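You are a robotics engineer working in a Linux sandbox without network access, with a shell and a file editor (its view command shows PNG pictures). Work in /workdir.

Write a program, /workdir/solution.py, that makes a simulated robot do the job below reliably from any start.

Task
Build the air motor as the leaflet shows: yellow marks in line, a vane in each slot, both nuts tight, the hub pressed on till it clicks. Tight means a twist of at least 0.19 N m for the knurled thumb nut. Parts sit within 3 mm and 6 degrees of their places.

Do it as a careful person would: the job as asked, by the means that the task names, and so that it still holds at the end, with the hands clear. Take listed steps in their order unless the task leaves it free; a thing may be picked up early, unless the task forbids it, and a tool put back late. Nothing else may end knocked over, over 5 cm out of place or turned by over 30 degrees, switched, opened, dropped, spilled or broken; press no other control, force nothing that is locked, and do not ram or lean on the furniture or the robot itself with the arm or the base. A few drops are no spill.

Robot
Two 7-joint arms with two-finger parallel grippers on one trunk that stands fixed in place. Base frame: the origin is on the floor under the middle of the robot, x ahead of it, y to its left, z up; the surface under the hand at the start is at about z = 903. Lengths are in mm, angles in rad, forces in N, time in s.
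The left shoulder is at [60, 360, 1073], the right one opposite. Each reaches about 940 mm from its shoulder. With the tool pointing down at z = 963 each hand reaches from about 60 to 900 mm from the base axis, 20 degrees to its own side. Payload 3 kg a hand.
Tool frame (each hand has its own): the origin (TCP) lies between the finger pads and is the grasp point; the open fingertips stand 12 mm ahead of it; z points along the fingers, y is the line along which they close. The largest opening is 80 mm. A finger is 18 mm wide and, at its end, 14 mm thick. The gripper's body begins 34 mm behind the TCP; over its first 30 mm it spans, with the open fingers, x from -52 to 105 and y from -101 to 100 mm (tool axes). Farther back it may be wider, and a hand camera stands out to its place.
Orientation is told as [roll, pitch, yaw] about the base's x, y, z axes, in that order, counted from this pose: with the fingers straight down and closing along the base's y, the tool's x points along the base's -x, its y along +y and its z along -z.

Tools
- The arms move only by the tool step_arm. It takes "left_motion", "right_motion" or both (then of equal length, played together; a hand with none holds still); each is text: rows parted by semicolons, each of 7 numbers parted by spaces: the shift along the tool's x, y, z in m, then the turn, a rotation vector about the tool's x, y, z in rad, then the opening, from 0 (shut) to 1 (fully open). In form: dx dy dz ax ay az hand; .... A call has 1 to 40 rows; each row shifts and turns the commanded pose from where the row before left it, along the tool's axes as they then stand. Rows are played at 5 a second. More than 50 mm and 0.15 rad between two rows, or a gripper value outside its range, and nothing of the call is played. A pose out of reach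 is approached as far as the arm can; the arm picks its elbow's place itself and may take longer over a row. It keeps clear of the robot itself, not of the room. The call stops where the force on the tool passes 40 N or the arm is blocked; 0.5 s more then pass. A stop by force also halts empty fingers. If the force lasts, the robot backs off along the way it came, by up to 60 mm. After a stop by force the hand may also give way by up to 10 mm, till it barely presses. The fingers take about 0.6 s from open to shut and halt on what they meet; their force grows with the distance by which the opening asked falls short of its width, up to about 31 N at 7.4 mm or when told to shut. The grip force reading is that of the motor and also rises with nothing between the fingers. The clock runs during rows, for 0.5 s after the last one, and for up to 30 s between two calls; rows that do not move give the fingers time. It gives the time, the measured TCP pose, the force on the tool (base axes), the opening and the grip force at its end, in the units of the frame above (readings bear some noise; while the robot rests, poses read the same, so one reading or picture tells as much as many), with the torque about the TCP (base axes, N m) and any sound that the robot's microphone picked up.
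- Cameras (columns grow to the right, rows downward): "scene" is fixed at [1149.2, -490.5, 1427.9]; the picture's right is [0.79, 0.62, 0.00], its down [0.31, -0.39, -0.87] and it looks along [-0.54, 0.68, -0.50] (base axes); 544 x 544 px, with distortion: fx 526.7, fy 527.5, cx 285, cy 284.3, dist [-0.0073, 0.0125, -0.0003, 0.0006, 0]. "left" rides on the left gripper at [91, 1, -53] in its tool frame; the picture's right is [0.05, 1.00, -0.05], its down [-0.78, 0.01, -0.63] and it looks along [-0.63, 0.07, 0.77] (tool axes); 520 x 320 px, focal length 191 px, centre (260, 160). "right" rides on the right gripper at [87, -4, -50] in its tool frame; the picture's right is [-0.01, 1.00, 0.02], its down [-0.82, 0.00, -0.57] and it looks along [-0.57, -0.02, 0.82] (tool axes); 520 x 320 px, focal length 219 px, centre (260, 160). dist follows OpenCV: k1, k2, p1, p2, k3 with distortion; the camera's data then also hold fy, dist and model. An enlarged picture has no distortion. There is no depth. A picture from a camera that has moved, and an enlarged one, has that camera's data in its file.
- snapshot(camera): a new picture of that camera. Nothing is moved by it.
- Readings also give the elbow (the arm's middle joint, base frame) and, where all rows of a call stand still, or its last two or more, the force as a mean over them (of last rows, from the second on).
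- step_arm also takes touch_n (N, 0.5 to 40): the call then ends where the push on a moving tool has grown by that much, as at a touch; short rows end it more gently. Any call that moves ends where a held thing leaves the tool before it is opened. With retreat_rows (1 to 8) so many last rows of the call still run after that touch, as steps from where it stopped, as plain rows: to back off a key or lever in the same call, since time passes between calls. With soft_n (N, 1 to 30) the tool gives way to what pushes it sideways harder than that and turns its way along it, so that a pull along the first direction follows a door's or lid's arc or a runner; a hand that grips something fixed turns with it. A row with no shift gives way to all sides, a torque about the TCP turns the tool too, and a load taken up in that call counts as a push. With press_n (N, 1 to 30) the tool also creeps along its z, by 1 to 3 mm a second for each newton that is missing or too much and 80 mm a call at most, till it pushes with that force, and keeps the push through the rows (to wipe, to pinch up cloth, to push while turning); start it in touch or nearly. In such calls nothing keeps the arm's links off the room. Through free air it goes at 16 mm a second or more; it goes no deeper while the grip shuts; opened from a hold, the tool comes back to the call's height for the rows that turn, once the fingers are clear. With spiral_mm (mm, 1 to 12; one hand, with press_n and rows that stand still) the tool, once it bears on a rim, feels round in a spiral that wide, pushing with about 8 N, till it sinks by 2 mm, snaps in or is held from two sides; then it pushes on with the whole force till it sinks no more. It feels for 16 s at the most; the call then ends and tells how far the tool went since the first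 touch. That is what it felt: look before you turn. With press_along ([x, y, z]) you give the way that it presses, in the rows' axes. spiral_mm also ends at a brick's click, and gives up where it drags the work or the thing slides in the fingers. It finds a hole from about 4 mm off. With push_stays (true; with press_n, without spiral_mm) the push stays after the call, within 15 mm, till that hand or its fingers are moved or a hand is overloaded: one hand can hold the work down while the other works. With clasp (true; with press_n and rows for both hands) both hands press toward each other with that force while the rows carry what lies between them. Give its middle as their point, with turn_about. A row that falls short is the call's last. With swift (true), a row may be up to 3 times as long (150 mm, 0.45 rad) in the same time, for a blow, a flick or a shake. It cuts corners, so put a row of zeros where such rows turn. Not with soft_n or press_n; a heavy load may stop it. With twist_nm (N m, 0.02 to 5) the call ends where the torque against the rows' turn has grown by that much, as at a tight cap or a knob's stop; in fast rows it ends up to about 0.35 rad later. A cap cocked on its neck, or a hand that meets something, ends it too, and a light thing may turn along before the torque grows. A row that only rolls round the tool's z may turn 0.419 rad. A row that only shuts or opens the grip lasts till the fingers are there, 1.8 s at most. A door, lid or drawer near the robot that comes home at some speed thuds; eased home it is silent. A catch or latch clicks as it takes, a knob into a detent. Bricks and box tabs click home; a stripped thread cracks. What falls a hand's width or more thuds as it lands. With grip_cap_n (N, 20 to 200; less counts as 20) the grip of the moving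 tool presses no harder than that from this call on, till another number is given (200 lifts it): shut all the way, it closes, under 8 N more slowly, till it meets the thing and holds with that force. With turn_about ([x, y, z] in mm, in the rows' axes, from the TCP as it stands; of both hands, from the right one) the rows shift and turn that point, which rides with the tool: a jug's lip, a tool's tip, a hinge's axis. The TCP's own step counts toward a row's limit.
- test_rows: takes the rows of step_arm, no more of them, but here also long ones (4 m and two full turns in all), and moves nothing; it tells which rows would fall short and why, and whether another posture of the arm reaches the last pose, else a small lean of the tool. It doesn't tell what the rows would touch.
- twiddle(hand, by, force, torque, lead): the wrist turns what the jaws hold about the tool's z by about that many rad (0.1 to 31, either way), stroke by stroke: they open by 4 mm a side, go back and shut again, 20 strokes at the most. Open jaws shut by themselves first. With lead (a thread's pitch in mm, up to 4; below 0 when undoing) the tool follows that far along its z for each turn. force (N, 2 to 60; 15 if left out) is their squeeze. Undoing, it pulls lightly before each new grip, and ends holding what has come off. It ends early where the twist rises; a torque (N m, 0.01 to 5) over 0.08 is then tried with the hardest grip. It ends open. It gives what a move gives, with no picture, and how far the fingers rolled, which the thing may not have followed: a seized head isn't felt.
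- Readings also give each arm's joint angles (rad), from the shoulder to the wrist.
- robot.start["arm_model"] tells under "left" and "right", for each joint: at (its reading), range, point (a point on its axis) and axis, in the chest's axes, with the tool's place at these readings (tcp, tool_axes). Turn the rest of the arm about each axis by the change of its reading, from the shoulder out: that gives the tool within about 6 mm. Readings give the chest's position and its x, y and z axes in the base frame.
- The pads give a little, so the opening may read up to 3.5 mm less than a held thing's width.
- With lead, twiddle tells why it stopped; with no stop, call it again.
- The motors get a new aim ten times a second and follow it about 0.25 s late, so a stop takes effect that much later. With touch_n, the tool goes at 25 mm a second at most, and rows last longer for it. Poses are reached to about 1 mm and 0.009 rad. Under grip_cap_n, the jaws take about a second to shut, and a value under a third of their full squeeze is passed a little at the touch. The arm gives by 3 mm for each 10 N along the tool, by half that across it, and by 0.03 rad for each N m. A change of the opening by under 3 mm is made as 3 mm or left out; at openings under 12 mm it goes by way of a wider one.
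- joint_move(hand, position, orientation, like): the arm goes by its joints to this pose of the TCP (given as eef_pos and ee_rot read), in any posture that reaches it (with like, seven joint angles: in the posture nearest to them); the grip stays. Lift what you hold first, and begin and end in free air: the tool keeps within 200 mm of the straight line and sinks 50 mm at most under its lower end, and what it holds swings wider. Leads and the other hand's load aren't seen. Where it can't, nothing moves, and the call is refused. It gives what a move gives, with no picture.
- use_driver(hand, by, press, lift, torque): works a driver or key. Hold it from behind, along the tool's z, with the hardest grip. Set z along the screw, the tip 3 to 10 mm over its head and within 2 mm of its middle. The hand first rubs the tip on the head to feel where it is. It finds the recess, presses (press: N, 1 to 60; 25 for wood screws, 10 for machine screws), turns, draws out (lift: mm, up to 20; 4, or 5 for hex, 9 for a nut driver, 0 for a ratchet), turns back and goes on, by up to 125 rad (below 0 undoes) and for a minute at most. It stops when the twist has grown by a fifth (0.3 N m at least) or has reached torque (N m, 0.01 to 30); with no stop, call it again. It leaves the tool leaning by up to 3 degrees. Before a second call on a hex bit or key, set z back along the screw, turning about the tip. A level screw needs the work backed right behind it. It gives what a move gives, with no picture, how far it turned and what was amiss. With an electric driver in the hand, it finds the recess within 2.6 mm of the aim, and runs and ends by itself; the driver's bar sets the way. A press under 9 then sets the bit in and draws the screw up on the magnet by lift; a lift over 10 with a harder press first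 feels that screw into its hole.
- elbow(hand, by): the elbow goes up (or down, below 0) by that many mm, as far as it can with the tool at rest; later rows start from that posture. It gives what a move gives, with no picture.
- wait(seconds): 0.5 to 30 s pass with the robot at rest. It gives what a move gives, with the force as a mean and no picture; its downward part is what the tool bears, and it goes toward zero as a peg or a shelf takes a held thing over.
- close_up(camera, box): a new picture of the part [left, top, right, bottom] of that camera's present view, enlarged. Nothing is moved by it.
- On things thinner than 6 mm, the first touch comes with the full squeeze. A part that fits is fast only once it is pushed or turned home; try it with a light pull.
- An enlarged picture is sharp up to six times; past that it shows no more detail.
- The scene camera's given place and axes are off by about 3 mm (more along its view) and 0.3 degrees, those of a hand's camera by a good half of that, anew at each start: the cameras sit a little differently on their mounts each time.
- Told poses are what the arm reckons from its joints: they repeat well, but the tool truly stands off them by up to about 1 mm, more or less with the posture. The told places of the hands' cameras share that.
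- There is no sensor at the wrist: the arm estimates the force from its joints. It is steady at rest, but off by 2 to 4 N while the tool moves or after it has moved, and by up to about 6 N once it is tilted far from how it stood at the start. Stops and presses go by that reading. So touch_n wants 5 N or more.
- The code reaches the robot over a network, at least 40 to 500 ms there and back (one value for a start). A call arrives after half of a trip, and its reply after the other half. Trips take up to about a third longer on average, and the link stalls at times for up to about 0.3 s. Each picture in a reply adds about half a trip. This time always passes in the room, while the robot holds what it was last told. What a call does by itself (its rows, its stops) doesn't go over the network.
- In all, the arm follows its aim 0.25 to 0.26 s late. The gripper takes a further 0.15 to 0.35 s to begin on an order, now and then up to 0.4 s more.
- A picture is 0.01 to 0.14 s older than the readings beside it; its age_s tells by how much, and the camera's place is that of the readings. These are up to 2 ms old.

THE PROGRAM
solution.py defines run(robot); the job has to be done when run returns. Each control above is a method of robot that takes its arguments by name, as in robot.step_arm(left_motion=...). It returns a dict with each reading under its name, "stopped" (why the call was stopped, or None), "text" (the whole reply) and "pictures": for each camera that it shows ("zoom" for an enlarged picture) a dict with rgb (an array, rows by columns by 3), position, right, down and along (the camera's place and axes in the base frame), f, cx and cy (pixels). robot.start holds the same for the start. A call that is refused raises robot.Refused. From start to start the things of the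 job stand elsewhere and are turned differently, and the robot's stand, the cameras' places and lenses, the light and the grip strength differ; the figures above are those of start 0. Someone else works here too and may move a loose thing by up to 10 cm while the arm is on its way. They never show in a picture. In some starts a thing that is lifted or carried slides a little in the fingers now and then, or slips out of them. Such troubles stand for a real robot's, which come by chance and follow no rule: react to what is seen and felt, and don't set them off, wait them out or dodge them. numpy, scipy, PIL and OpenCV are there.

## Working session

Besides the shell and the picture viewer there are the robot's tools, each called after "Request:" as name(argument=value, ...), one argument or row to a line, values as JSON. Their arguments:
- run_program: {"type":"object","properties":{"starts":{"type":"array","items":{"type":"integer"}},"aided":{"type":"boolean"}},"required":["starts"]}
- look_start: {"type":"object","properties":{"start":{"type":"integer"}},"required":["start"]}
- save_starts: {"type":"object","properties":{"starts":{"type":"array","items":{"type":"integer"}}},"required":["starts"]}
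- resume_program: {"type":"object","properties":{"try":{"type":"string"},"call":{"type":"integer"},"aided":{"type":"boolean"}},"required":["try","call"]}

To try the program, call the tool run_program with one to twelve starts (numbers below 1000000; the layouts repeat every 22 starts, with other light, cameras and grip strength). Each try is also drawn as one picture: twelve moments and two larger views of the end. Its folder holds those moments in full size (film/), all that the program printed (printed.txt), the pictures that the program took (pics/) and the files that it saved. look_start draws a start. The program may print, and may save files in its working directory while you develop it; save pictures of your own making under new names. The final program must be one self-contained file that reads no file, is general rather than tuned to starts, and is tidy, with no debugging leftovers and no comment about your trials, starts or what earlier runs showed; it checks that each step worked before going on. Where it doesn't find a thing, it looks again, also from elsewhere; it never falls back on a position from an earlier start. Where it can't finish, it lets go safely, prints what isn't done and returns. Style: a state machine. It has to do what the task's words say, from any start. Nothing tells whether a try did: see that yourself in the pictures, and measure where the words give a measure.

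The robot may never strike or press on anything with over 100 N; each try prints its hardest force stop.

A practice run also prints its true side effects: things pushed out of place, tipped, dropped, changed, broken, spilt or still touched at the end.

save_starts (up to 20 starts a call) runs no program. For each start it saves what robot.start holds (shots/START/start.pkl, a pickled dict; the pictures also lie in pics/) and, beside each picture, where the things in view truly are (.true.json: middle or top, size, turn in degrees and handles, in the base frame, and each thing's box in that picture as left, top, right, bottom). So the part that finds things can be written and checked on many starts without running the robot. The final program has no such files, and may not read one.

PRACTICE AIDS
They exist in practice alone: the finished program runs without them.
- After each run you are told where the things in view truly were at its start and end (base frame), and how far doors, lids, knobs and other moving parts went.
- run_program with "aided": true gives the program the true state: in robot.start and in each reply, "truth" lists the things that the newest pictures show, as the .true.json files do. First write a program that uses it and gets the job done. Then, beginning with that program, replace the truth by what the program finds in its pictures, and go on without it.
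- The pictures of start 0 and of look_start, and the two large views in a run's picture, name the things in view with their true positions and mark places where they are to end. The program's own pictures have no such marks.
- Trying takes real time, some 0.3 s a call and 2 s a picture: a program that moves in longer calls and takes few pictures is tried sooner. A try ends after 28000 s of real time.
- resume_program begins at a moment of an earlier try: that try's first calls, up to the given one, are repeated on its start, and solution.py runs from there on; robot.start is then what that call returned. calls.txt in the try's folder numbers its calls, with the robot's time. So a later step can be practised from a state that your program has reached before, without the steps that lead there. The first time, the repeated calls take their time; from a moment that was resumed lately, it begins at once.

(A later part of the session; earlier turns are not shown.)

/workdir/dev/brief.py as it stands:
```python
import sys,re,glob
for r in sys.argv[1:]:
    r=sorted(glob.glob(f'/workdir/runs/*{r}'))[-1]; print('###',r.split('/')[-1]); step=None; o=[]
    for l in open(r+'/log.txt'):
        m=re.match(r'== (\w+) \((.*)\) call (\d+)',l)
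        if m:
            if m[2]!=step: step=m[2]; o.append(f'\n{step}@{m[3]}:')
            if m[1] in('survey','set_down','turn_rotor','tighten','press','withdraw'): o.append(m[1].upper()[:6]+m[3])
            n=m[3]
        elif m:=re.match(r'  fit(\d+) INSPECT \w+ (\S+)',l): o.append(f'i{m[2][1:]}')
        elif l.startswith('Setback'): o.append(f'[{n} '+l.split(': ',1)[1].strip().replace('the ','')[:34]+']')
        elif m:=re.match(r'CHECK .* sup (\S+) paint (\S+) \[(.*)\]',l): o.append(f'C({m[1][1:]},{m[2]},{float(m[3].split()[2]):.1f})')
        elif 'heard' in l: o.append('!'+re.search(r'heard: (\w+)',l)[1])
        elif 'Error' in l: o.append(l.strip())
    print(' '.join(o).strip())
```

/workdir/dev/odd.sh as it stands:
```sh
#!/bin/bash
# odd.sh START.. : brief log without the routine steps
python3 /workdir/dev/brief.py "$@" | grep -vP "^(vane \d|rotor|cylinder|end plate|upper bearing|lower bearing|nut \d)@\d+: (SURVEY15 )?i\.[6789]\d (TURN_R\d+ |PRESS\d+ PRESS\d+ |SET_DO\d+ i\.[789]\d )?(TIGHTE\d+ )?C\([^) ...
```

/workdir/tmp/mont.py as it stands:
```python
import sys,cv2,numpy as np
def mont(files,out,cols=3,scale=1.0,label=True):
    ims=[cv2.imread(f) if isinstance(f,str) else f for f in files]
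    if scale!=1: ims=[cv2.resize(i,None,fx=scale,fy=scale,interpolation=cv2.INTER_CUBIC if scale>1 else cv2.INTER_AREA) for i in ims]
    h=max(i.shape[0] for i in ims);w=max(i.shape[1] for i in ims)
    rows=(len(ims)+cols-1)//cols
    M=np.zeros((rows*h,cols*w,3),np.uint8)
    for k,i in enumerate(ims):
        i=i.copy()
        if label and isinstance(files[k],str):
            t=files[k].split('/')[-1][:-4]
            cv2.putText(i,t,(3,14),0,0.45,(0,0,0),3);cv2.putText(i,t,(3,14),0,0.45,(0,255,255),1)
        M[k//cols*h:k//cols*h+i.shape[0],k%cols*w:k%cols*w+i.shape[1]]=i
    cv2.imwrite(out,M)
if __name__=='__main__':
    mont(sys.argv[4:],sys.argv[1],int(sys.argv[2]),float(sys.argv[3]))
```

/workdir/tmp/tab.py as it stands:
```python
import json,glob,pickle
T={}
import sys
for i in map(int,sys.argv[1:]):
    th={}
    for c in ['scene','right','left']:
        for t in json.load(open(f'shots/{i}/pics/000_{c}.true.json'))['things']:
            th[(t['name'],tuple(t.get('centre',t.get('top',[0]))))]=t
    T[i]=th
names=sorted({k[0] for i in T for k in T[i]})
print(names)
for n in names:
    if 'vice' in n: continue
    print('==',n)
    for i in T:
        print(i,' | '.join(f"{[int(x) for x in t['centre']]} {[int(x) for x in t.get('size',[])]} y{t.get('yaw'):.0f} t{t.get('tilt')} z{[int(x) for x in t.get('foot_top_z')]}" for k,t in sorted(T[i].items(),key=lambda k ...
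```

```bash
cd /workdir && cat src/b_parts.py src/d_bench.py src/e_arm.py
```

```text
# ---------------------------------------------------------------- the gripper

FINGERTIP, TIP_EDGE = 12.0, 8.0
WIDEST = 80.0
PALM = Shape([Block(18.5, 101, -58, -34, 4), Block(26, 103, -75, -58, 8), Block(31, 104, -106, -75, 10),
              Block(17, 16.5, -80, -45, at=(-36, 0)), Block(14, 14, -90, -50, at=(96, 0)),
              Block(48, 14, -104, -64, at=(70, 0))], step=7.0)
WRIST = Shape([rod(46, -170, -106), rod(60, -270, -170), Block(32, 102, -160, -106, 20)], step=15.0)


@lru_cache(maxsize=None)
def fingers(opening):
    sections = [(8.8, 0, 14.4, -5.5, 9.5), (6.8, 0, 14.4, 9.5, FINGERTIP), (9.3, 8.3, 19.0, -11, -5.5),
                (9.8, 11, 22.5, -17, -11), (10.6, 11, 26.4, -34, -17)]
    return Shape([Block(half, (outer - inner) / 2, low, high, at=(0, side * (opening + inner + outer) / 2))
                  for side in (-1, 1) for half, inner, outer, low, high in sections], step=3.5)


def fingertip_edges(opening):
    """The edges of the fingertips as the hand's own camera sees them."""
    edges = [[(8.66, 9.43, -4.5), (8.66, 9.43, 7)], [(8.66, 14.35, -4.5), (8.66, 14.35, 7)],
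             [(8.66, 2, -5.52), (8.66, 14, -5.52)], [(-8.66, 1.5, -5.52), (-8.66, 7.7, -5.52)],
             [(-8, 8.29, -5.52), (8, 8.29, -5.52)], [(6.7, 1.5, 11.32), (6.7, 13.5, 11.32)]]
    cores = [Block(1, 1, -1, 0, at=(0, side * (opening / 2 + 5))) for side in (-1, 1)]
    return Shape(cores, [(np.array(edge) + [0, opening / 2, 0]) * [1, side, 1] for edge in edges for side in (-1, 1)])


# ---------------------------------------------------------------- the kit, at its nominal size

KIT = {"cylinder": 1, "plate": 1, "bearing": 2, "hub": 1, "vane": 4, "rotor": 1, "nut": 2}
TABLE_HEIGHT = 901.0
BOARD_CENTRE, BOARD_HALF, BOARD_THICKNESS = np.array([0.0, -30.0]), np.array([280.0, 120.0]), 12.0
STUD_X, STUD_TOP = 40.0, 99.0
DECK, CYLINDER_TOP, PLATE_TOP, POCKET_DEPTH = 32.0, 71.7, 84.7, 8.0
ROTOR_FOOT, ROTOR_FACE, ROTOR_LENGTH = 24.2, 46.8, 79.0
SHAFT_TOP = ROTOR_FOOT + ROTOR_LENGTH
VANE_RADIUS, HUB_BORE = 14.7, 14.0
VANE_HOLDER = Shape([Block(9, 5, 0, 11)])


def kit_shapes(size):
    """Every shape stands on its own z = 0; the yellow marks face its -y."""
    studs = [(side * STUD_X, 0) for side in (-1, 1)]
    quarters = np.arange(4) * np.pi / 2

    def slab(low, high):
        return Block(52, 28, low, high, 7.4)

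    foot, deck = Block(84.4, 51.4, 0, 16), slab(16, DECK)
    stripe = [[(x, -28, DECK), (x, -28, 16), (x, -48, 16)] for x in (-4.1, 4.1)]
    base = ([foot, deck, *(rod(3, DECK, STUD_TOP, at) for at in studs)],
            [foot.rim(0), foot.rim(16), deck.rim(16), deck.rim(DECK), ring(15.3, DECK), *stripe])

    bearing = [rod(13.9, 0, 7.9)], [ring(13.8, 0), *(ring(r, 7.9) for r in (13.8, 11.74, 8.03, 6.85))]

    slots = [line for side in (-1, 1) for line in (
        [(8, side * 3.05, ROTOR_FACE), (19.5, side * 3.05, ROTOR_FACE)],
        [(8, side * 2.25, 7.8), (19.5, side * 2.25, 7.8)],
        [(19.9, side * 2.25, 7.8), (19.9, side * 2.25, ROTOR_FACE - 1)])]
    rotor = ([rod(19.96, 7.8, ROTOR_FACE), rod(6, 0, ROTOR_LENGTH)],
             [ring(4.8, 0), ring(6, 1.2), ring(4.8, ROTOR_LENGTH), ring(6, ROTOR_LENGTH - 1.2),
              *(ring(19.96, z, start=a + 0.17, end=a + 1.4) for a in quarters for z in (7.8, ROTOR_FACE)),
              *(carry(turn(z=a), line) for a in quarters for line in slots)])

    body = slab(0, 39.7)
    faces = [line for z in (0, 39.7) for line in (body.rim(z), ring(22.5, z, (0, 2.3)), *(ring(4.47, z, at) for at in studs))]
    cylinder = [body], [*faces, *([(x, -28, 0), (x, -28, 39.7), (x, -23.5, 39.7)] for x in (-4.1, 4.1))]

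    blade = Block(6.1, 1.92, 0, 38.6)
    vane = [blade], [blade.rim(0), blade.rim(38.6)]

    lid = slab(0, 13)
    plate = [lid], [lid.rim(0), lid.rim(13), ring(15.3, 13), ring(7, 0), *(ring(3.3, z, at) for at in studs for z in (0, 13))]

    nut = ([rod(11.6, 5.2, 15.7), rod(6.9, 0, 5.2)],
           [ring(11.6, 15.7), ring(11.6, 5.2), ring(6.9, 0), ring(3.3, 0), ring(3.3, 15.7)])

    dogs = [Block(2.66, 3, 23.55, 29.75, at=(7.32, 0), yaw=k * 2 * np.pi / 3) for k in range(3)]
    hub = ([rod(10.95, 0, 23.55), *dogs],
           [ring(10.95, 0), ring(10.95, 23.55), ring(7.3, 0), *(dog.rim(29.75) for dog in dogs)])

    drawn = dict(base=base, bearing=bearing, rotor=rotor, cylinder=cylinder, vane=vane, plate=plate, nut=nut, hub=hub)
    return {name: Shape([block.scaled(size) for block in blocks], [np.array(line) * size for line in lines])
            for name, (blocks, lines) in drawn.items()}


# ---------------------------------------------------------------- what is known of the bench

SURE, DOUBTFUL = 0.6, 0.2  # the merits above which a find is taken to be real, and below which it is not
SMUDGE = 3.0  # the height given to whatever shows on the floor but is too low to be measured


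@dataclass(eq=False)
class Thing:
    kind: str
    shape: Shape
    pose: np.ndarray
    merit: float = 1.0
    refusals: int = 0

    @property
    def middle(self):
        return carry(self.pose, self.shape.middle)

    @property
    def skin(self):
        return carry(self.pose, self.shape.skin)


class Bench:
    """The motor as far as it is built, the finds that may be loose parts, and points on whatever else stands about."""

    def __init__(self, base_pose, size):
        self.size, self.shapes = size, kit_shapes(size)
        self.base = Thing("base", self.shapes["base"], base_pose)
        self.built, self.leads, self.duds = [self.base], [], []
        self.tall, self.smudges, self.grey = np.zeros((0, 3)), np.zeros((0, 3)), None

    @property
    def board_top(self):
        return self.base.pose[2, 3]

    @property
    def table_top(self):
        return self.board_top - BOARD_THICKNESS * self.size

    @property
    def clutter(self):
        return np.vstack([self.tall, self.smudges])

    def at(self, x=0.0, y=0.0, z=0.0):
        """The pose at a nominal place in the frame of the motor's base."""
        return self.base.pose @ shift(x * self.size, y * self.size, z * self.size)

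    def beyond_board(self, points):
        """How far outside the board's outline each point is; below zero, inside."""
        local = carry(inverse(self.at(*BOARD_CENTRE)), points)[..., :2]
        return (np.abs(local) - BOARD_HALF * self.size).max(-1)

    def floor(self, points):
        return np.where(self.beyond_board(points) < 0, self.board_top, self.table_top)

    def fitted(self, kind):
        return [thing for thing in self.built if thing.kind == kind]

    def likeliest(self, kind):
        """The best finds of a kind, as many as are still to be fitted."""
        leads = [thing for thing in self.leads if thing.kind == kind and thing.merit > DOUBTFUL]
        return sorted(leads, key=lambda thing: -thing.merit)[:KIT[kind] - len(self.fitted(kind))]

    @property
    def things(self):
        return self.built + [thing for kind in KIT for thing in self.likeliest(kind)]

    def others(self, *without):
        return [(thing.shape, thing.pose) for thing in self.things if thing not in without]


def apart_from(things, points):
    """The points that do not lie on one of the things."""
    for thing in things:
        skin = thing.skin
        points = points[(cKDTree(skin[:, :2]).query(points[:, :2])[0] > 20) | (points[:, 2] > skin[:, 2].max() + 30)]
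    return points


@dataclass
class Area:
    """A rectangle on the bench."""
    centre: np.ndarray
    half: tuple

    def spots(self, step):
        return carry(self.centre, lattice((*self.half, 0), step))

    def holds(self, points):
        return (np.abs(carry(inverse(self.centre), points)[..., :2]) < self.half).all(-1)


class Relief:
    """A map of the heights round a place, each raised to the highest within a margin."""

    def __init__(self, bench, centre, half, margin, without=None, cluttered=True):
        reach = 2 if margin < 3 else 4
        self.cell, self.corner = margin / reach, centre[:2] - half
        self.count = int(2 * half / self.cell) + 1
        heights = np.full((self.count, self.count), bench.table_top, np.float32)
        board = Block(*BOARD_HALF, -1, 0, at=BOARD_CENTRE).scaled(bench.size)
        blocks = [(board, bench.base.pose)] + [(b, pose) for shape, pose in bench.others(without) for b in shape.blocks]
        hulls = [carry(pose, np.vstack([block.rim(block.low), block.rim(block.high)])) for block, pose in blocks]
        for hull in sorted(hulls, key=lambda points: points[:, 2].max()):
            cv2.fillConvexPoly(heights, cv2.convexHull(self.cells(hull)), float(hull[:, 2].max()))
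        if cluttered:
            near = bench.clutter
            near = near[(np.abs(near[:, :2] - centre[:2]) < half - self.cell).all(1)]
            np.maximum.at(heights.T, tuple(self.cells(near).T), near[:, 2])
        disc = np.linalg.norm(lattice((reach, reach), 1), axis=1) < reach + 0.3
        self.heights = cv2.dilate(heights, disc.reshape(2 * reach + 1, -1).astype(np.uint8))

    def cells(self, points):
        return np.rint((points[:, :2] - self.corner) / self.cell).astype(np.int32)

    def under(self, points):
        return np.c_[points[:, :2], self.heights.T[tuple(self.cells(points).T)]]

    def headroom(self, poses, points):
        """How high the lowest of the points is above the map, in each pose."""
        if not len(poses):
            return np.zeros(0)
        onto_map = np.diag([1 / self.cell, 1 / self.cell, 1, 1]) @ shift(*-self.corner) @ poses
        points = np.c_[points, np.ones(len(points))].T.astype(np.float32)
        x, y, z = (onto_map[:, k].astype(np.float32) @ points for k in range(3))
        return (z - cv2.remap(self.heights, x, y, cv2.INTER_NEAREST, borderMode=cv2.BORDER_REPLICATE)).min(1)


# ---------------------------------------------------------------- arms


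class Chain:
    """Forward and inverse kinematics of one arm, for many postures at once."""

    MARGINS = np.array([0.12, 0.12, 0.12, 0.12, 0.2, 0.15, 0.35])
    STRETCHED = 0.62

    def __init__(self, model, chest):
        self.rest = np.array(model["at"])
        self.low, self.high = np.array(model["range"]).T + [self.MARGINS, -self.MARGINS]
        self.low[3] = self.STRETCHED
        self.points = carry(chest, model["point"])
        self.axes = unit(np.array(model["axis"]) @ chest[:3, :3].T)
        self.tool = shift(*model["tcp"])
        self.tool[:3, :3] = np.array(model["tool_axes"]).T
        self.tool = chest @ self.tool
        self.shoulder = self.points[0]
        self.twists = np.zeros((7, 1, 4, 4))
        self.twists[:, 0, :3, :3] = np.cross(np.eye(3), self.axes[:, None])
        self.twists[:, 0, :3, 3] = np.cross(self.points, self.axes)

    def forward(self, joints):
        """Tool poses, and a point and the axis of each joint, for rows of joint angles."""
        angles = (joints - self.rest).T[..., None, None]
        steps = np.eye(4) + np.sin(angles) * self.twists + (1 - np.cos(angles)) * (self.twists @ self.twists)
        poses = np.stack(list(itertools.accumulate(steps, np.matmul)), 1)
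        points, axes = ((poses[..., :3, :3] @ vectors[..., None])[..., 0] for vectors in (self.points, self.axes))
        return poses[:, -1] @ self.tool, points + poses[..., :3, 3], axes

    def forearms(self, joints):
        """For each posture, a frame in the wrist whose x is the wrist's axis and whose z reaches to the elbow."""
        _, points, axes = self.forward(joints)
        frames = np.tile(np.eye(4), (len(joints), 1, 1))
        frames[:, :3, 0], frames[:, :3, 2], frames[:, :3, 3] = axes[:, 5], points[:, 3] - points[:, 5], points[:, 5]
        return frames

    def solve(self, goals, seeds, rounds=25):
        """Joint angles with the elbow up, and whether each goal is reached."""
        goals = np.asarray(goals)
        joints = np.array(np.broadcast_to(seeds, (len(goals), 7)))
        for _ in range(rounds):
            poses, points, axes = self.forward(joints)
            miss = goals[:, :3, :3] @ poses[:, :3, :3].transpose(0, 2, 1)
            sines = miss[:, [2, 0, 1], [1, 2, 0]] - miss[:, [1, 2, 0], [2, 0, 1]]
            twist = unit(sines) * np.arctan2(np.linalg.norm(sines, axis=1), miss.trace(0, 1, 2) - 1)[:, None]
            error = np.c_[(goals - poses)[:, :3, 3] / 300, twist, -0.03 * joints[:, 2]]
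            slope = np.zeros((len(goals), 7, 7))
            slope[..., :3] = np.cross(axes, poses[:, None, :3, 3] - points) / 300
            slope[..., 3:6] = axes
            slope[:, 2, 6] = 0.03
            step = np.linalg.solve(slope @ slope.transpose(0, 2, 1) + 1e-3 * np.eye(7), slope @ error[..., None])[..., 0]
            step /= np.maximum(1, np.abs(step).max(1, keepdims=True) / 0.35)
            joints = np.clip(joints + step, self.low, self.high)
        return joints, np.abs(error[:, :6]).max(1) < 0.003

    def postures(self, goals):
        """As solve, beginning from a plain posture that faces each goal."""
        goals = np.asarray(goals)
        out = goals[:, :3, 3] - self.shoulder
        bearing = np.arctan2(out[:, 1], out[:, 0])
        heading = np.arctan2(-goals[:, 0, 1] - goals[:, 1, 0], goals[:, 1, 1] - goals[:, 0, 0])
        sense = np.sign(self.axes[0, 2])
        seeds = np.tile([0.0, 0.3, 0.0, 1.7, 0.0, 1.1, 0.0], (len(goals), 1))
        seeds[:, 0] = sense * bearing
        middle = (self.low[6] + self.high[6]) / 2
        seeds[:, 6] = middle + wrapped(sense * (bearing - heading) - middle)
        return self.solve(goals, seeds)

    def strain(self, joints):
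        """A cost that grows as the arm nears the end of its reach or of a joint's range."""
        room = np.minimum(joints - self.low, self.high - joints)
        return np.maximum(0.3 - room, 0).sum(1)


class Setback(Exception):
    """A step did not work."""


class Arm:
    """One arm with its gripper and its camera. The aim is the commanded pose, to which rows add."""

    def __init__(self, robot, name):
        self.robot, self.name, self.clicks = robot, name, 0
        self.note(robot.start)
        self.aim, self.adrift, self.opening = self.pose, False, WIDEST
        chest = shift(*robot.start["chest position"])
        chest[:3, :3] = np.array(robot.start["chest axes"]).T
        self.chain = Chain(robot.start["arm_model"][name], chest)
        self.side = np.sign(self.chain.shoulder[1])
        picture = robot.start["pictures"][name]
        self.mount, self.mount_error = inverse(self.pose) @ camera_pose(picture), np.eye(4)
        self.focal, self.frame = picture["f"], np.array(picture["rgb"].shape[1::-1], float)

    def note(self, reply):
        self.reply = reply
        roll, pitch, yaw = reply[f"{self.name}_ee_rot"]
        self.pose = shift(*reply[f"{self.name}_eef_pos"]) @ turn(z=yaw) @ turn(y=pitch) @ turn(x=roll) @ DOWN
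        self.joints = np.array(reply[f"{self.name}_joint angles"])
        self.width, self.twist = reply[f"{self.name}_gripper_width"], reply[f"{self.name}_ft_torque"][2]
        self.clicks += any(line.startswith("heard") and ("click" in line or "snap" in line)
                           for line in reply.get("text", "").splitlines())

    def play(self, poses, **options):
        """Play one row for each pose; tell whether the rows ran to their end."""
        for first in range(0, len(poses), 40):
            aims, rows = [self.aim], []
            for pose in poses[first:first + 40]:
                change = inverse(aims[-1]) @ pose
                way, twist = change[:3, 3].round(1), turn_between(np.eye(4), change).round(3)
                aims.append(aims[-1] @ shift(*way) @ turn(*twist))
                rows.append(" ".join(f"{value:.4f}" for value in (*way / 1000, *twist, self.opening / WIDEST)))
            self.note(self.robot.step_arm(**{f"{self.name}_motion": ";".join(rows)}, **options))
            self.aim, stop = aims[-1], self.reply["stopped"]
            if "press_n" in options or stop and "row's line" not in stop:
                self.aim, self.adrift = self.pose, True
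            elif stop:
                nearest = min(aims, key=lambda aim: gap(aim, self.pose))
                self.aim = raised(nearest, self.pose[2, 3] - nearest[2, 3])
            if stop:
                return False
        return True

    def move(self, *goals, pace=30.0, swing=0.14, **options):
        """Go through the poses, by at most pace mm and swing rad a row."""
        poses = [self.aim]
        for goal in goals:
            poses += steps_between(poses[-1], goal, pace, swing)
        return self.play(poses[1:], **options)

    def go(self, *goals, **options):
        """Move through free air and come to rest."""
        for _ in range(3):
            if not self.move(*goals, goals[-1], **options):
                raise Setback(f"the {self.name} arm was {self.reply['stopped']}")
            astray = gap(self.aim, self.pose) > 3.5
            share = 1 if astray or self.adrift else 0.2
            self.aim = turned(shift(*share * (self.pose - self.aim)[:3, 3]) @ self.aim, share * turn_between(self.aim, self.pose))
            self.adrift, goals = False, goals[-1:]
            if not astray:
                return
        raise Setback(f"the {self.name} arm fell short")

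    def feel_down(self, goal, force=8.0, pace=2.5):
        """Go straight down until the goal or a touch that repeats; tell how far above the goal that is."""
        height = np.inf
        while not self.move(goal, pace=pace, touch_n=force) and self.pose[2, 3] < height - 0.7:
            height, pace = self.pose[2, 3], min(pace, 1.5)
        return self.pose[2, 3] - goal[2, 3]

    def bear_down(self, goal, force):
        """Go slowly toward a goal, in one call, till the push has grown by a force; then ease off."""
        if self.move(goal, pace=max(gap(self.aim, goal) / 39, 1), touch_n=force):
            self.move(raised(self.aim, (self.pose - self.aim)[2, 3]), pace=5)

    def push_down(self, force, rows=6, **options):
        self.play([self.aim] * rows, press_n=force, press_along=[float(v) for v in -self.aim[2, :3]], **options)

    def spin(self, angle, creep=0.0):
        """Let the fingers get to their opening, then turn clockwise about the TCP by an angle, and slowly on by creep."""
        axis, swing = (self.aim[:3, 2], 0.4) if tilt_of(self.aim) > np.pi - 0.02 else (-UP, 0.14)
        angles = np.r_[np.sign(angle) * spread_over(0, abs(angle), swing), angle + spread_over(0, creep, 0.03)]
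        if not self.play([turned(self.aim, part * axis) for part in angles]):
            raise Setback(f"the {self.name} hand was {self.reply['stopped']}")

    def set_opening(self, opening):
        self.opening = opening
        self.play([self.aim] * (2 + int(abs(opening - self.width) / 25)))

    def lift(self, height):
        self.go(raised(self.aim, height), pace=7)

    def twiddle(self, **options):
        self.note(self.robot.twiddle(hand=self.name, **options))
        self.aim, self.adrift, self.opening = self.pose, True, min(self.width, WIDEST)

    def view_of(self, picture):
        self.pose = camera_pose(picture) @ inverse(self.mount)
        return View(picture, self.pose @ self.mount_error @ self.mount, [(fingers(round(self.width)), self.pose)])

    def wide_view(self):
        return self.view_of(self.robot.snapshot(camera=self.name)["pictures"][self.name])

    def close_view(self, point, span):
        """An enlarged picture that takes in span mm round a point."""
        local = carry(inverse(self.pose @ self.mount), point)
        gain = self.focal / max(local[2], 1.0)
        half = self.frame / 2 * np.clip(span * gain / self.frame[1], 1 / 6, 1)
        middle = np.clip(self.frame / 2 + local[:2] * gain, half, self.frame - half)
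        box = [float(v) for v in (*(middle - half), *(middle + half))]
        return self.view_of(self.robot.close_up(camera=self.name, box=box)["pictures"]["zoom"])

    def calibrate(self):
        """Find where the camera truly sits, from how it sees the open fingertips."""
        view = self.close_view(carry(self.pose, [5, 0, 0]), 74)
        view.screens = []
        tool, tips = self.pose, fingertip_edges(WIDEST)
        moves = lattice((8.1, 8.1, 8.1), 0.8)
        guess = shift(*moves[scan(tips, tool, moves, [view], 0.6, step=1.0).argmax()]) @ tool
        found = fit(tips, guess, [view], (2, 2, 2, 0.002, 0.002, 0.002), widths=(0.8, 0.4, 0.2, 0.15))
        if found.support < 0.55:
            raise Setback(f"the {self.name} camera does not show its fingertips clearly")
        self.mount_error = inverse(found.pose) @ tool @ self.mount_error
```

```bash
cd /workdir && dev/odd.sh 2287 | cut -c1-220 | tail -40; ls runs/034_start2287 | head -20; python3 tmp/tab.py 21 2>/dev/null | head -40
```

```text
### 034_start2287
nut 1@289: i.42 i.36 i.39 i.38 i.78 TIGHTE326 C(.64,0.97,0.0) 
hub@467: i.00 SURVEY471 i.25 i.27 i.24 i.14 i.27 SURVEY510 i.24 SURVEY558 i.26 i.29 SURVEY610 SURVEY653 i.27 SURVEY700 SURVEY743 SURVEY786 WITHDR829
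calls.txt
ck
film
film.png
fits
log.txt
pics
printed.txt
solution.py
views.pkl
['air motor base', 'ball bearing', 'knurled thumb nut', 'motor end plate', 'motor leaflet', 'orange drive hub', 'red motor cylinder', 'rotor vane', 'slotted rotor', 'vice jaw', 'vice screw bar']
== air motor base
21 [706, 88, 951] [165, 101, 96] y-85 t0 z[903, 998]
== ball bearing
21 [589, 204, 913] [27, 27, 8] y-85 t0 z[909, 917] | [583, 272, 913] [27, 27, 8] y-85 t0 z[909, 917]
== knurled thumb nut
21 [603, -39, 910] [22, 22, 15] y62 t0 z[903, 918] | [815, -4, 899] [22, 22, 15] y-92 t0 z[891, 906]
== motor end plate
21 [742, -75, 915] [101, 54, 13] y-126 t7 z[902, 928]
== motor leaflet
21 [612, 610, 1024] [420, 193, 265] y-84 t0 z[891, 1156]
== orange drive hub
21 [775, -192, 901] [21, 21, 29] y-68 t90 z[889, 914]
== red motor cylinder
21 [736, 293, 922] [101, 54, 39] y-144 t0 z[903, 941]
== rotor vane
21 [612, 39, 921] [12, 4, 38] y105 t0 z[903, 940] | [590, 70, 921] [12, 4, 38] y104 t0 z[903, 940] | [572, 110, 921] [12, 4, 38] y114 t0 z[903, 940] | [598, 173, 921] [12, 4, 38] y100 t0 z[903, 940]
== slotted rotor
21 [792, 65, 941] [38, 38, 76] y-94 t0 z[903, 979]
```

View /workdir/runs/034_start2287/film.png

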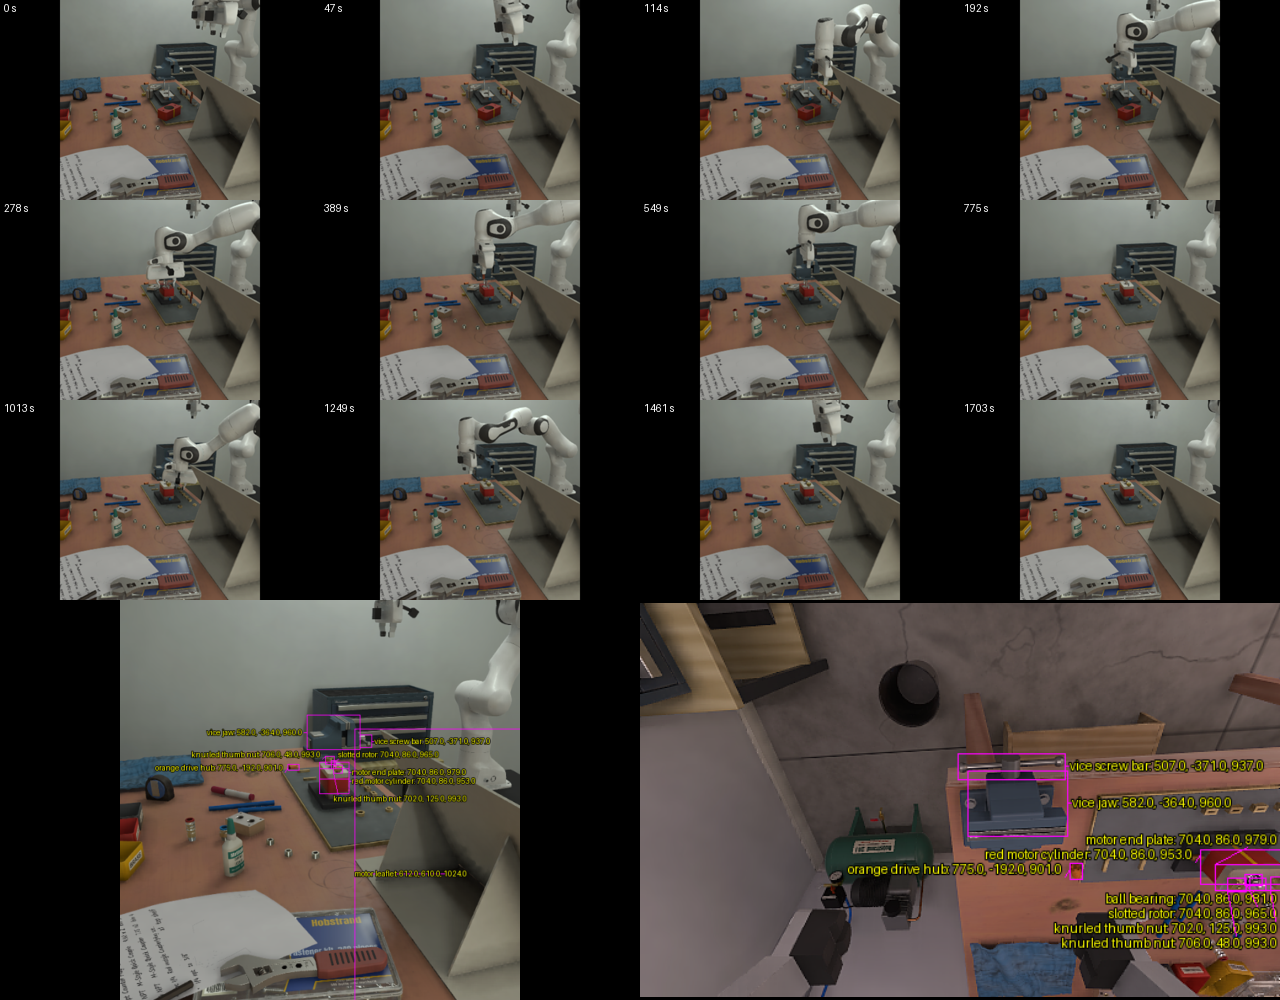

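```bash
cd /workdir && cat dev/common.py && cat mk.sh && ls dev && grep -n "467\|468\|469\|470\|471" runs/034_start2287/log.txt | head -20; ls runs/034_start2287/ck | tail -30
```

```text
import os,sys,pickle,glob,json,re,time
os.environ['OPENBLAS_NUM_THREADS']='1'
sys.path.insert(0,'/workdir/tmp')
from mont import mont
import types
def load(pat='*'):
    src=''.join(open(f).read() for f in sorted(glob.glob(f'/workdir/src/{pat}.py')))
    open('/workdir/tmp/joined.py','w').write(src)
    m=types.ModuleType('joined'); sys.modules['joined']=m
    exec(compile(src,'/workdir/tmp/joined.py','exec'),m.__dict__)
    return {k:v for k,v in m.__dict__.items() if not k.startswith('__')}
import numpy as np,cv2
np.set_printoptions(precision=2,suppress=True,linewidth=200)
def draw(view,items,im=None,others=(),step=1.0,size=1.0):
    im=np.ascontiguousarray(view.rgb[...,::-1].clip(0,255).astype('u1')) if im is None else im
    for k,(shape,pose) in enumerate(items):
        for q in view.project(view.outline(shape,pose,step,others,size)[0]):
            if np.abs(q).max()<2000: cv2.circle(im,tuple(int(x) for x in np.round(q*16)),9,(0,255,0),-1,cv2.LINE_AA,4)
    return im
NAMES={'ball bearing':'bearing','slotted rotor':'rotor','red motor cylinder':'cylinder','rotor vane':'vane','motor end plate':'plate','knurled thumb nut':'nut','orange drive hub':'hub','air motor base':'base'}
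def truth_of(n):
    n%=22
    th={(t['name'],tuple(t['centre'])):t for c in ['scene','right','left'] for t in json.load(open(f'/workdir/shots/{n}/pics/000_{c}.true.json'))['things']}
    b=sorted([np.array(k[1]) for k in th if 'bearing' in k[0]],key=lambda p:p[1])
    cy=[t for t in th.values() if 'cylinder' in t['name']][0]
    u=(b[1]-b[0])/np.linalg.norm(b[1]-b[0]); s=cy['size'][0]/104; v=np.array([u[1],-u[0],0])
    base=b[0]+s*(-129.5*u+110*v-np.array([0,0,11]))
    return dict(base=base,yaw=np.arctan2(-u[1],-u[0]),s=s,things=[dict(t,kind=NAMES[t['name']]) for t in th.values() if t['name'] in NAMES and t['name']!='air motor base'])
def dev():
    """joined source + checkpoint loader + view loader"""
    G=load('*')
    class L(pickle.Unpickler):
        def persistent_load(s,p):
            k,_,n=p.partition(':')
            return {'robot':lambda:None,'none':lambda:None,'state':lambda:G['State'].__members__.get(n),'class':lambda:G[n],'step':lambda:[x for x in G['STEPS'] if x.name==n][0]}[k]()
    def ck(run,name): return L(open(glob.glob(f'/workdir/runs/{run}/ck/{name}*.pkl')[0],'rb')).load()
    def entries(run):
        out=[]
        with open(glob.glob(f'/workdir/runs/{run}/views.pkl')[0],'rb') as f:
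            while True:
                try: out.append(pickle.load(f))
                except EOFError: return out
    def view(e):
        return G['View'](dict(e,rgb=cv2.imdecode(e['png'],1)),e['pose'],[(G['fingers'](round(e['width'])),e['tool'])])
    G.update(ck=ck,entries=entries,mkview=view); return G
#!/bin/bash
# mk.sh [python lines appended] : dev build with harness.  mk.sh final : clean build
cd /workdir
if [ "$1" = final ]; then cat src/*.py > solution.py; else
(echo 'import os; os.environ["OPENBLAS_NUM_THREADS"]="1"'; cat src/*.py dev/harness.py; echo 'cv2.setNumThreads(1)'; echo "$1") > solution.py; fi
python3 -m py_compile solution.py
__pycache__
bad.py
bear.py
brief.py
calls.sh
caltest.py
checktest.py
cktest.py
closetest.py
cmap.py
colours.py
common.py
droptest.py
ed.py
findtest.py
fing.py
harness.py
measure.py
odd.sh
ortho.py
par.sh
plantest.py
resid.py
stock.py
stock2.py
survey_collect.py
why.py
wrist.py
xlib.py
264:  #201 468s step l 2r  p[725.3  89.1 985.3] F[-0.8  2.7 -1. ] T[-0.28  0.01  0.02] w12.8 g0 q[0.22 1.41 0.53] 
265:  #202 470s step l 8r  p[ 725.    89.5 1030.4] F[-0.8  1.2 -0.3] T[-0.08  0.   -0.08] w12.8 g0 q[0.22 1.35 0.53] 
612:== inspect (hub) call 467 cpu 210
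613:  #468 1187s step l 10r  p[ 822.2  238.7 1002.7] F[-1.3  1.8 -1.6] T[-0.29 -0.04 -0.15] w80.0 g0 q[0.13 0.96 0.2 ] 
614:  #470 1194s step l 26r  p[ 807.  228. 1005.] F[-0.7  0.8 -1.2] T[-0.11  0.09 -0.15] w80.0 g0 q[ 0.56  1.07 -2.27] 
617:== survey (hub) call 471 cpu 212
713:  #647 1467s step l 7r  p[ 595.6  385.2 1223.3] F[-0.4  0.8 -1.1] T[-0.18 -0.04 -0.18] w80.0 g0 q[0.17 1.56 0.01] 
714:  #652 1469s step l 3r  p[ 560.8  420.5 1222.6] F[-0.2 -0.2 -0.1] T[ 0.01 -0.06 -0.08] w80.0 g0 q[ 0.13  1.69 -0.07] 
553_inspect.pkl
558_inspect.pkl
558_survey.pkl
59_inspect.pkl
601_inspect.pkl
606_inspect.pkl
610_inspect.pkl
610_survey.pkl
63_grasp.pkl
63_plan.pkl
653_inspect.pkl
653_survey.pkl
696_inspect.pkl
700_inspect.pkl
700_survey.pkl
71_carry.pkl
73_insert.pkl
743_inspect.pkl
743_survey.pkl
76_press.pkl
786_inspect.pkl
786_survey.pkl
79_press.pkl
829_inspect.pkl
829_withdraw.pkl
85_check.pkl
89_inspect.pkl
93_grasp.pkl
93_plan.pkl
99_carry.pkl
```

```bash
cd /workdir && cat dev/findtest.py | head -60; cat dev/harness.py | head -120
```

```text
from common import *
globals().update(dev()); cv2.setNumThreads(1)
for run in sys.argv[1:]:
    run=run if '_' in run else '019_start'+run
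    n=int(run.split('start')[1]); T=truth_of(n)
    b=ck(run,'*_survey').bench; b.shapes=kit_shapes(b.size)
    tiles=[mkview(e) for e in [e for e in entries(run) if e['state']=='SURVEY'][:30] if e['f']>300]
    b.grey=board_colour(b,tiles); out=[]
    for kind in RESTS:
        t=time.time(); tr=[x for x in T['things'] if x['kind']==kind]
        F=Finder(b,kind,tiles,b.base.middle).find(RESTS[kind][0],(b.at(0,-10),(340,220)),len(tr)+(2 if kind in('cylinder','plate') else 8))
        d=[min(length(th.middle-x['centre']) for x in tr) for th in F]
        true=[(i,th) for i,th in enumerate(F) if d[i]<9]; false=[th.merit for i,th in enumerate(F) if d[i]>=9]
        out.append(f"{kind[:3]}{time.time()-t:.0f}s "+' '.join(f"{th.merit*100:.0f}"+(f"#{i+1}" if i>=len(tr) else '') for i,th in true)+' MISS'*(len(tr)-len(true))+f"/{max(false+[0])*100:.0f}")
        if kind=='nut' and hasattr(F[0],'knurl'): out.append(' '.join(f"{'*'*(x<9)}{t.merit*100:.0f}k{t.knurl*100:.0f}" for x,t in zip(d,F)))
        b.loose+=F[:len(tr)]
    print(n,' | '.join(out),flush=True)
"""Dev only: logs calls and fits, saves overlays and checkpoints. exec'd after the joined source."""
import sys,os,pickle,time,re,traceback,glob
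np.set_printoptions(precision=2,suppress=True,linewidth=220)
MAXCALLS=900; MAXWALL=7000; T0=time.time()
class Proxy:
    def __init__(s,r,n=0): s.r=r; s.start=r.start; s.Refused=r.Refused; s.n=n
    def __getattr__(s,name):
        def call(**k):
            s.n+=1
            if s.n>MAXCALLS or time.time()-T0>MAXWALL: raise RuntimeError('guard')
            r=getattr(s.r,name)(**k)
            if name not in('snapshot','close_up'):
                h=k.get('hand') or ('left' if 'left_motion' in k else 'right')
                m=k.get(h+'_motion','')
                o={a:(np.round(b,2).tolist() if a!='hand' else b) for a,b in k.items() if 'motion' not in a}
                extra=[l for l in r['text'].splitlines() if not re.match(r'(left|right)[_ ](eef|ee_|cont|ft_|grip|joint|elbow|mean)|chest|time_s|stops so',l)]
                print(f"  #{s.n} {r['time_s']:.0f}s {name[:4]} {h[0]} {m.count(';')+1}r {o or ''} p{np.array(r[h+'_eef_pos'])} F{np.array(r[h+'_contact_force'])} T{np.array(r[h+'_ft_torque'])} w{r[h+'_gripper_width']} g{r[h+'_grip_force']:.0f} q{np.array(r[h+'_joint angles'])[[2,3,6]]}",re.sub(r'the force on the tool changed by as much.*?tool got','touch',' / '.join(extra))[:500])
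            return r
        return call
_fit=fit; SHOW=[0]
def overlay(view,shape,pose,others,size=1.):
    im=np.ascontiguousarray(view.rgb[...,::-1].clip(0,255).astype('u1'))
    for q in view.project(view.outline(shape,pose,1.0 if shape.reach<45 else 2.0,others,size)[0]):
        if np.abs(q).max()<2000: cv2.circle(im,tuple(int(x) for x in np.round(q*16)),9,(0,255,0),-1,cv2.LINE_AA,4)
    return im
def fit(shape,pose,views,spread,others=(),**k):
    f=_fit(shape,pose,views,spread,others,**k)
    who=sys._getframe(1).f_code.co_name
    if who not in QUIET and not (who=='find_base' and len(views)==2):
        A=k.get('axes',np.eye(4))[:3,:3]
        kind=[n for n,s in (JOB.bench.shapes.items() if JOB.bench else []) if s is shape]
        SHOW[0]+=1
        print(f"  fit{SHOW[0]:03d} {who} {kind} sup {f.support:.2f} d{(carry(f.pose,shape.middle)-carry(pose,shape.middle))@A} r{np.degrees(turn_between(pose,f.pose))@A} at{carry(f.pose,shape.middle)} tilt {np.degrees(tilt_of(f.pose)):.1f}"+(f" size {f.size:.4f}" if abs(f.size-1)>1e-4 else ''))
        cv2.imwrite(f'fits/{SHOW[0]:03d}.jpg',np.hstack([overlay(v,shape,f.pose,others,f.size) for v in views[:3]]))
    return f
QUIET={'rate','<listcomp>','<genexpr>'}
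_find=Finder.find
def _find2(self,*a,**k):
    t=time.process_time(); r=_find(self,*a,**k)
    print('  found',self.kind,f'{time.process_time()-t:.0f}s',' | '.join(f'{t.merit:.2f} {t.middle.round()} t{np.degrees(tilt_of(t.pose)):.0f}' for t in r[:6]))
    if len(self.views)<3 and r:
        SHOW[0]+=1; cv2.imwrite(f'fits/{SHOW[0]:03d}.jpg',np.hstack([overlay(v,r[0].shape,r[0].pose,self.others) for v in self.views])); print(f'  fit{SHOW[0]:03d} INSPECT {self.kind} {r[0].merit:.2f}')
    return r
Finder.find=_find2
_feel=Arm.feel_down
def _feel2(self,*a,**k):
    r=_feel(self,*a,**k); print(f'  left {sys._getframe(1).f_code.co_name} {r:.1f}'); return r
Arm.feel_down=_feel2
_painted=painted
def painted(*a):
    r=_painted(*a); L=sys._getframe(1).f_locals
    if 'seat' in L: print(f"CHECK {L['step'].name} sup {L['found'].support:.2f} paint {r:.2f}",carry(L['found'].pose,L['top'])-carry(L['seat'],L['top']),f"tilt {np.degrees(tilt_of(L['found'].pose)):.1f}")
    return r
_plan=Planner.plan
def plan_move(*a,**k):
    t=time.process_time(); p=_plan(*a,**k)
    print(f'  plan {time.process_time()-t:.1f}s',p and f'{p.arm.name} cost {p.cost:.2f} grip {p.grip.cost:.2f} at{p.grip.pose[:3,3]} z{p.grip.pose[:3,2]} pick {p.pick.cost:.2f} z{p.pick.pose[:3,2]} x{p.pick.pose[:3,0]}'); return p
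Planner.plan=plan_move
class Saver(pickle.Pickler):
    def persistent_id(s,o):
        if isinstance(o,Proxy): return 'robot'
        if isinstance(o,View): return 'none'
        if isinstance(o,State): return 'state:'+o.name
        if isinstance(o,Step): return 'step:'+o.name
        if isinstance(o,type) and globals().get(o.__name__) is o and o.__module__==__name__: return 'class:'+o.__name__
class Loader(pickle.Unpickler):
    def persistent_load(s,p):
        k,_,n=p.partition(':')
        return {'robot':lambda:ROBOT,'none':lambda:None,'state':lambda:State[n],'class':lambda:globals()[n],'step':lambda:[x for x in STEPS if x.name==n][0]}[k]()
_view_of=Arm.view_of
def view_of(self,picture):
    v=_view_of(self,picture)
    with open('views.pkl','ab') as f: pickle.dump(dict(n=ROBOT.n,state=JOB.state.name,step=JOB.todo[0].name if JOB.todo else '',hand=self.name,tool=self.pose,width=self.width,pose=v.pose,f=picture['f'],cx=picture['cx'],cy=picture['cy'],png=cv2.imencode('.png',np.ascontiguousarray(picture['rgb']))[1]),f)
    return v
Arm.view_of=view_of
def run(robot):
    global JOB,ROBOT
    out=sys.stdout; sys.stdout=open('log.txt','w',buffering=1)
    os.makedirs('fits',exist_ok=True); os.makedirs('ck',exist_ok=True)
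    ROBOT=Proxy(robot)
    if robot.start['time_s']>1:
        JOB=Loader(open(f'/workdir/runs/{RESUME[0]}/ck/{RESUME[1]}.pkl','rb')).load(); ROBOT.n=int(RESUME[1].split('_')[0])
    else: JOB=Assembly(ROBOT)
    for k,v in dict(missed=False,doubt=1.0).items(): JOB.__dict__.setdefault(k,v)
    def wrap(name):
        f=getattr(Assembly,name)
        def g(self):
            step=self.todo[0].name if self.todo else 'done'
            print(f'== {name} ({step}) call {ROBOT.n} cpu {time.process_time():.0f}')
            Saver(open(f'ck/{ROBOT.n}_{name}.pkl','wb')).dump(self)
            if (name,step)==STOP or name==STOP: return State.END
            return f(self)
        setattr(Assembly,name,g)
    for st in State:
        if hasattr(Assembly,st.name.lower()): wrap(st.name.lower())
    try:
        if 'experiment' in globals(): experiment(JOB)
        else: JOB.run()
    except Exception: traceback.print_exc(file=sys.stdout); print(traceback.format_exc()[-300:],file=out)
    import resource
    print('todo',len(JOB.todo),'calls',ROBOT.n,f'cpu {time.process_time():.0f}','MB',resource.getrusage(0).ru_maxrss//1024,file=out); sys.stdout=out
RESUME=STOP=None
START=int(re.search(r'start(\d+)',os.getcwd()+'start0').group(1))
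```

```bash
cd /workdir && cat src/c_vision.py
```

```text
# ---------------------------------------------------------------- pictures

FEWEST_POINTS = 50  # a fit with fewer edge points in sight than this gets less support


def camera_pose(picture):
    pose = shift(*picture["position"])
    left, _, right = np.linalg.svd(np.column_stack([picture[k] for k in ("right", "down", "along")]))
    pose[:3, :3] = left @ right
    return pose


def sample(image, pixels):
    """The image's values at an array of pixels (rows by columns by 2)."""
    pixels = pixels.astype(np.float32)
    return cv2.remap(image, pixels[..., 0], pixels[..., 1], cv2.INTER_LINEAR, borderMode=cv2.BORDER_REPLICATE)


class View:
    """A picture, the place of its camera, and the things known to stand in its way."""

    DIRECTIONS = 12

    def __init__(self, picture, pose, screens=()):
        self.pose, self.eye, self.screens = pose, pose[:3, 3], list(screens)
        self.focal = picture["f"]
        self.centre = np.array([picture["cx"], picture["cy"]]) - 0.5
        self.rgb = cv2.GaussianBlur(picture["rgb"].astype(np.float32), (0, 0), 0.8)
        self.size = np.array(self.rgb.shape[1::-1])
        gx, gy = (cv2.Scharr(self.rgb, -1, *order, scale=1 / 32) for order in ((1, 0), (0, 1)))
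        tensor = np.dstack([(gx * gx).sum(2), (gx * gy).sum(2), (gy * gy).sum(2)])
        grain = float(np.percentile(tensor[..., 0] + tensor[..., 2], 35))
        self.tensor = tensor / (6 * grain + 2.0)
        self.maps, self.grey = {}, None

    def project(self, points):
        local = (points - self.eye) @ self.pose[:3, :3]
        return local[..., :2] / np.maximum(local[..., 2:], 1.0) * self.focal + self.centre

    def inside(self, pixels, border=3):
        return ((pixels > border) & (pixels < self.size - 1 - border)).all(-1)

    def pixels_per_mm(self, point):
        return self.focal / np.maximum((point - self.eye) @ self.pose[:3, 2], 1.0)

    def unscreened(self, points, others=()):
        """Which points are in sight. The others count as a little lower, so that what is let into them shows."""
        clear = np.ones(len(points), bool)
        for shape, pose in self.screens + [(shape, raised(pose, -2.5)) for shape, pose in others]:
            back = inverse(pose)
            local, eye = carry(back, points), carry(back, self.eye)
            rays = unit(local - eye)
            near = np.linalg.norm(np.cross(rays, shape.middle - eye), axis=1) < shape.reach + 1
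            if near.any():
                clear[near] &= ~shape.hides(local[near], eye, 0.4)
        return clear

    def outline(self, shape, pose, step, others=(), size=1.0):
        """A shape's edge points in sight, and the direction across each edge in the picture."""
        points, ways = shape.edges(carry(inverse(pose), self.eye) / size, step)
        points, ways = carry(pose, points * size), ways @ pose[:3, :3].T
        run = self.project(points + 0.1 * ways) - self.project(points)
        keep = self.unscreened(points, others)
        keep &= np.linalg.norm(run, axis=1) > 0.025 * self.pixels_per_mm(pose[:3, 3])
        return points[keep], unit(run[keep])[:, ::-1] * [1, -1]

    @staticmethod
    def edge_strength(tensor, nx, ny):
        """The slope across a direction, and from 0 to 1 how clearly an edge runs along it."""
        total = tensor[..., 0] + tensor[..., 2]
        across = np.maximum(tensor[..., 0] * nx * nx + 2 * tensor[..., 1] * nx * ny + tensor[..., 2] * ny * ny, 0)
        return np.sqrt(across), np.clip((5 * across - 4 * total - 0.4) / (total + 1), 0, 1)

    def edges_near(self, pixels, normals, reach):
        """Offsets and strengths of the picture's edges along each normal."""
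        steps = np.arange(-reach - 1, reach + 2)
        lines = pixels[:, None] + normals[:, None] * steps[:, None]
        beside = normals[:, None, ::-1] * [1, -1]
        tensor = sum(sample(self.tensor, lines + k * beside) for k in (-1.5, 0, 1.5)) / 3
        slope, strength = self.edge_strength(tensor, normals[:, :1], normals[:, 1:])
        before, here, after = slope[:, :-2], slope[:, 1:-1], slope[:, 2:]
        peak = (here > before) & (here >= after)
        offsets = steps[1:-1] + peak * 0.5 * (before - after) / np.minimum(before - 2 * here + after, -1e-6)
        return offsets, peak * strength[:, 1:-1]

    def edge_maps(self, slack, point):
        """For each direction, how much likelier than by chance an edge is within slack mm of each pixel."""
        if slack not in self.maps:
            reach = int(np.clip(round(slack * self.pixels_per_mm(point)), 1, 12))
            grid = np.dstack(np.meshgrid(*map(np.arange, self.size))).astype(np.float32)
            disc = cv2.getStructuringElement(cv2.MORPH_ELLIPSE, (2 * reach + 1,) * 2)
            maps = []
            for angle in np.arange(self.DIRECTIONS) * np.pi / self.DIRECTIONS:
                normal = np.array([np.cos(angle), np.sin(angle)], np.float32)
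                slope, strength = self.edge_strength(self.tensor, *normal)
                crest = (slope >= sample(slope, grid + normal)) & (slope >= sample(slope, grid - normal))
                hit = cv2.GaussianBlur(cv2.dilate(strength * crest, disc), (0, 0), 0.6 * reach)
                maps.append(100 * (hit - 0.6 * cv2.blur(hit, (8 * reach + 9,) * 2)))
            self.maps = {slack: np.pad(np.array(maps, np.int8)[:, 1:-1, 1:-1], ((0, 0), (1, 1), (1, 1)))}
        return self.maps[slack]


def scan(shape, pose, moves, views, slack, others=(), step=2.0):
    """How well the shape's edges meet the pictures' edges, within slack mm, for each shift of the pose."""
    total, count = np.zeros(len(moves)), np.zeros(len(moves))
    middle = carry(pose, shape.middle)
    for view in views:
        share = view.inside(view.project(middle + moves), 0)
        if not share.any():
            continue
        points, normals = view.outline(shape, pose, step, others)
        maps = view.edge_maps(slack, middle)
        bins = np.rint(np.arctan2(normals[:, 1], normals[:, 0]) / np.pi * view.DIRECTIONS).astype(int) % view.DIRECTIONS
        local = ((points - view.eye) @ view.pose[:3, :3]).astype(np.float32).T
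        moved = (moves[share] @ view.pose[:3, :3]).astype(np.float32).T[..., None]
        gain = np.float32(view.focal) / (local[2] + moved[2])
        column, row = (np.clip(((local[k] + moved[k]) * gain + np.float32(view.centre[k] + 0.5)).astype(np.int32),
                               0, view.size[k] - 1) for k in (0, 1))
        total[share] += maps[bins, row, column].sum(1) / 100
        count[share] += len(points)
    return total / (count + 8)


@dataclass
class Fit:
    pose: np.ndarray
    support: float
    size: float = 1.0


def fit(shape, pose, views, spread, others=(), widths=(1.2, 0.6, 0.3, 0.15), axes=np.eye(4), size_spread=1e-6):
    """Pull the shape's edges onto the pictures' edges.

    spread: how far the pose may be off along and about the given axes (mm and rad).
    The support is the share of the edges in sight that the pictures bear out.
    """
    axes, size, support = axes[:3, :3], 1.0, 0.0
    stiffness = np.maximum([*spread, size_spread], 1e-6) ** -2.0
    moved = np.zeros(7)
    step = 1.0 if shape.reach < 45 else 2.0
    for width in widths:
        middle = carry(pose, shape.middle * size)
        measured = []
        for view in views:
            points, normals = view.outline(shape, pose, step, others, size)
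            keep = view.inside(view.project(points))
            if keep.sum() < 5:
                continue
            points, normals = points[keep], normals[keep]
            pixels = view.project(points)
            pull = np.column_stack([((view.project(points + 0.01 * a) - pixels) * normals).sum(1) for a in axes.T]) * 100
            lever = (points - middle) @ axes
            slope = np.c_[pull, np.cross(lever, pull), (lever * pull).sum(1)]
            blur = max(width * view.pixels_per_mm(middle), 0.6)
            measured.append((slope, blur, *view.edges_near(pixels, normals, int(3 * blur) + 2)))
        if not measured:
            return Fit(pose, 0.0, size)
        change = np.zeros(7)
        for _ in range(8):
            matrix, vector, borne = np.diag(stiffness), -stiffness * moved, []
            for slope, blur, offsets, strengths in measured:
                miss = (offsets - (slope @ change)[:, None]) / blur
                belief = strengths * np.exp(-0.5 * miss ** 2)
                belief /= (belief.sum(1, keepdims=True) + 0.15) * 6 * blur ** 2
                matrix += slope.T @ (slope * belief.sum(1, keepdims=True))
                vector += slope.T @ (belief * offsets).sum(1)
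                borne.append((np.minimum(2 * strengths, 1) * (np.abs(miss) < 2)).max(1))
            change = np.linalg.solve(matrix, vector)
        support = float(sum(map(np.sum, borne)) / max(sum(map(len, borne)), FEWEST_POINTS))
        moved += change
        size *= 1 + change[6]
        pose = turned(pose, axes @ change[3:6])
        pose = placed(pose, middle + axes @ change[:3] - pose[:3, :3] @ shape.middle * size)
    return Fit(pose, support, size)
```

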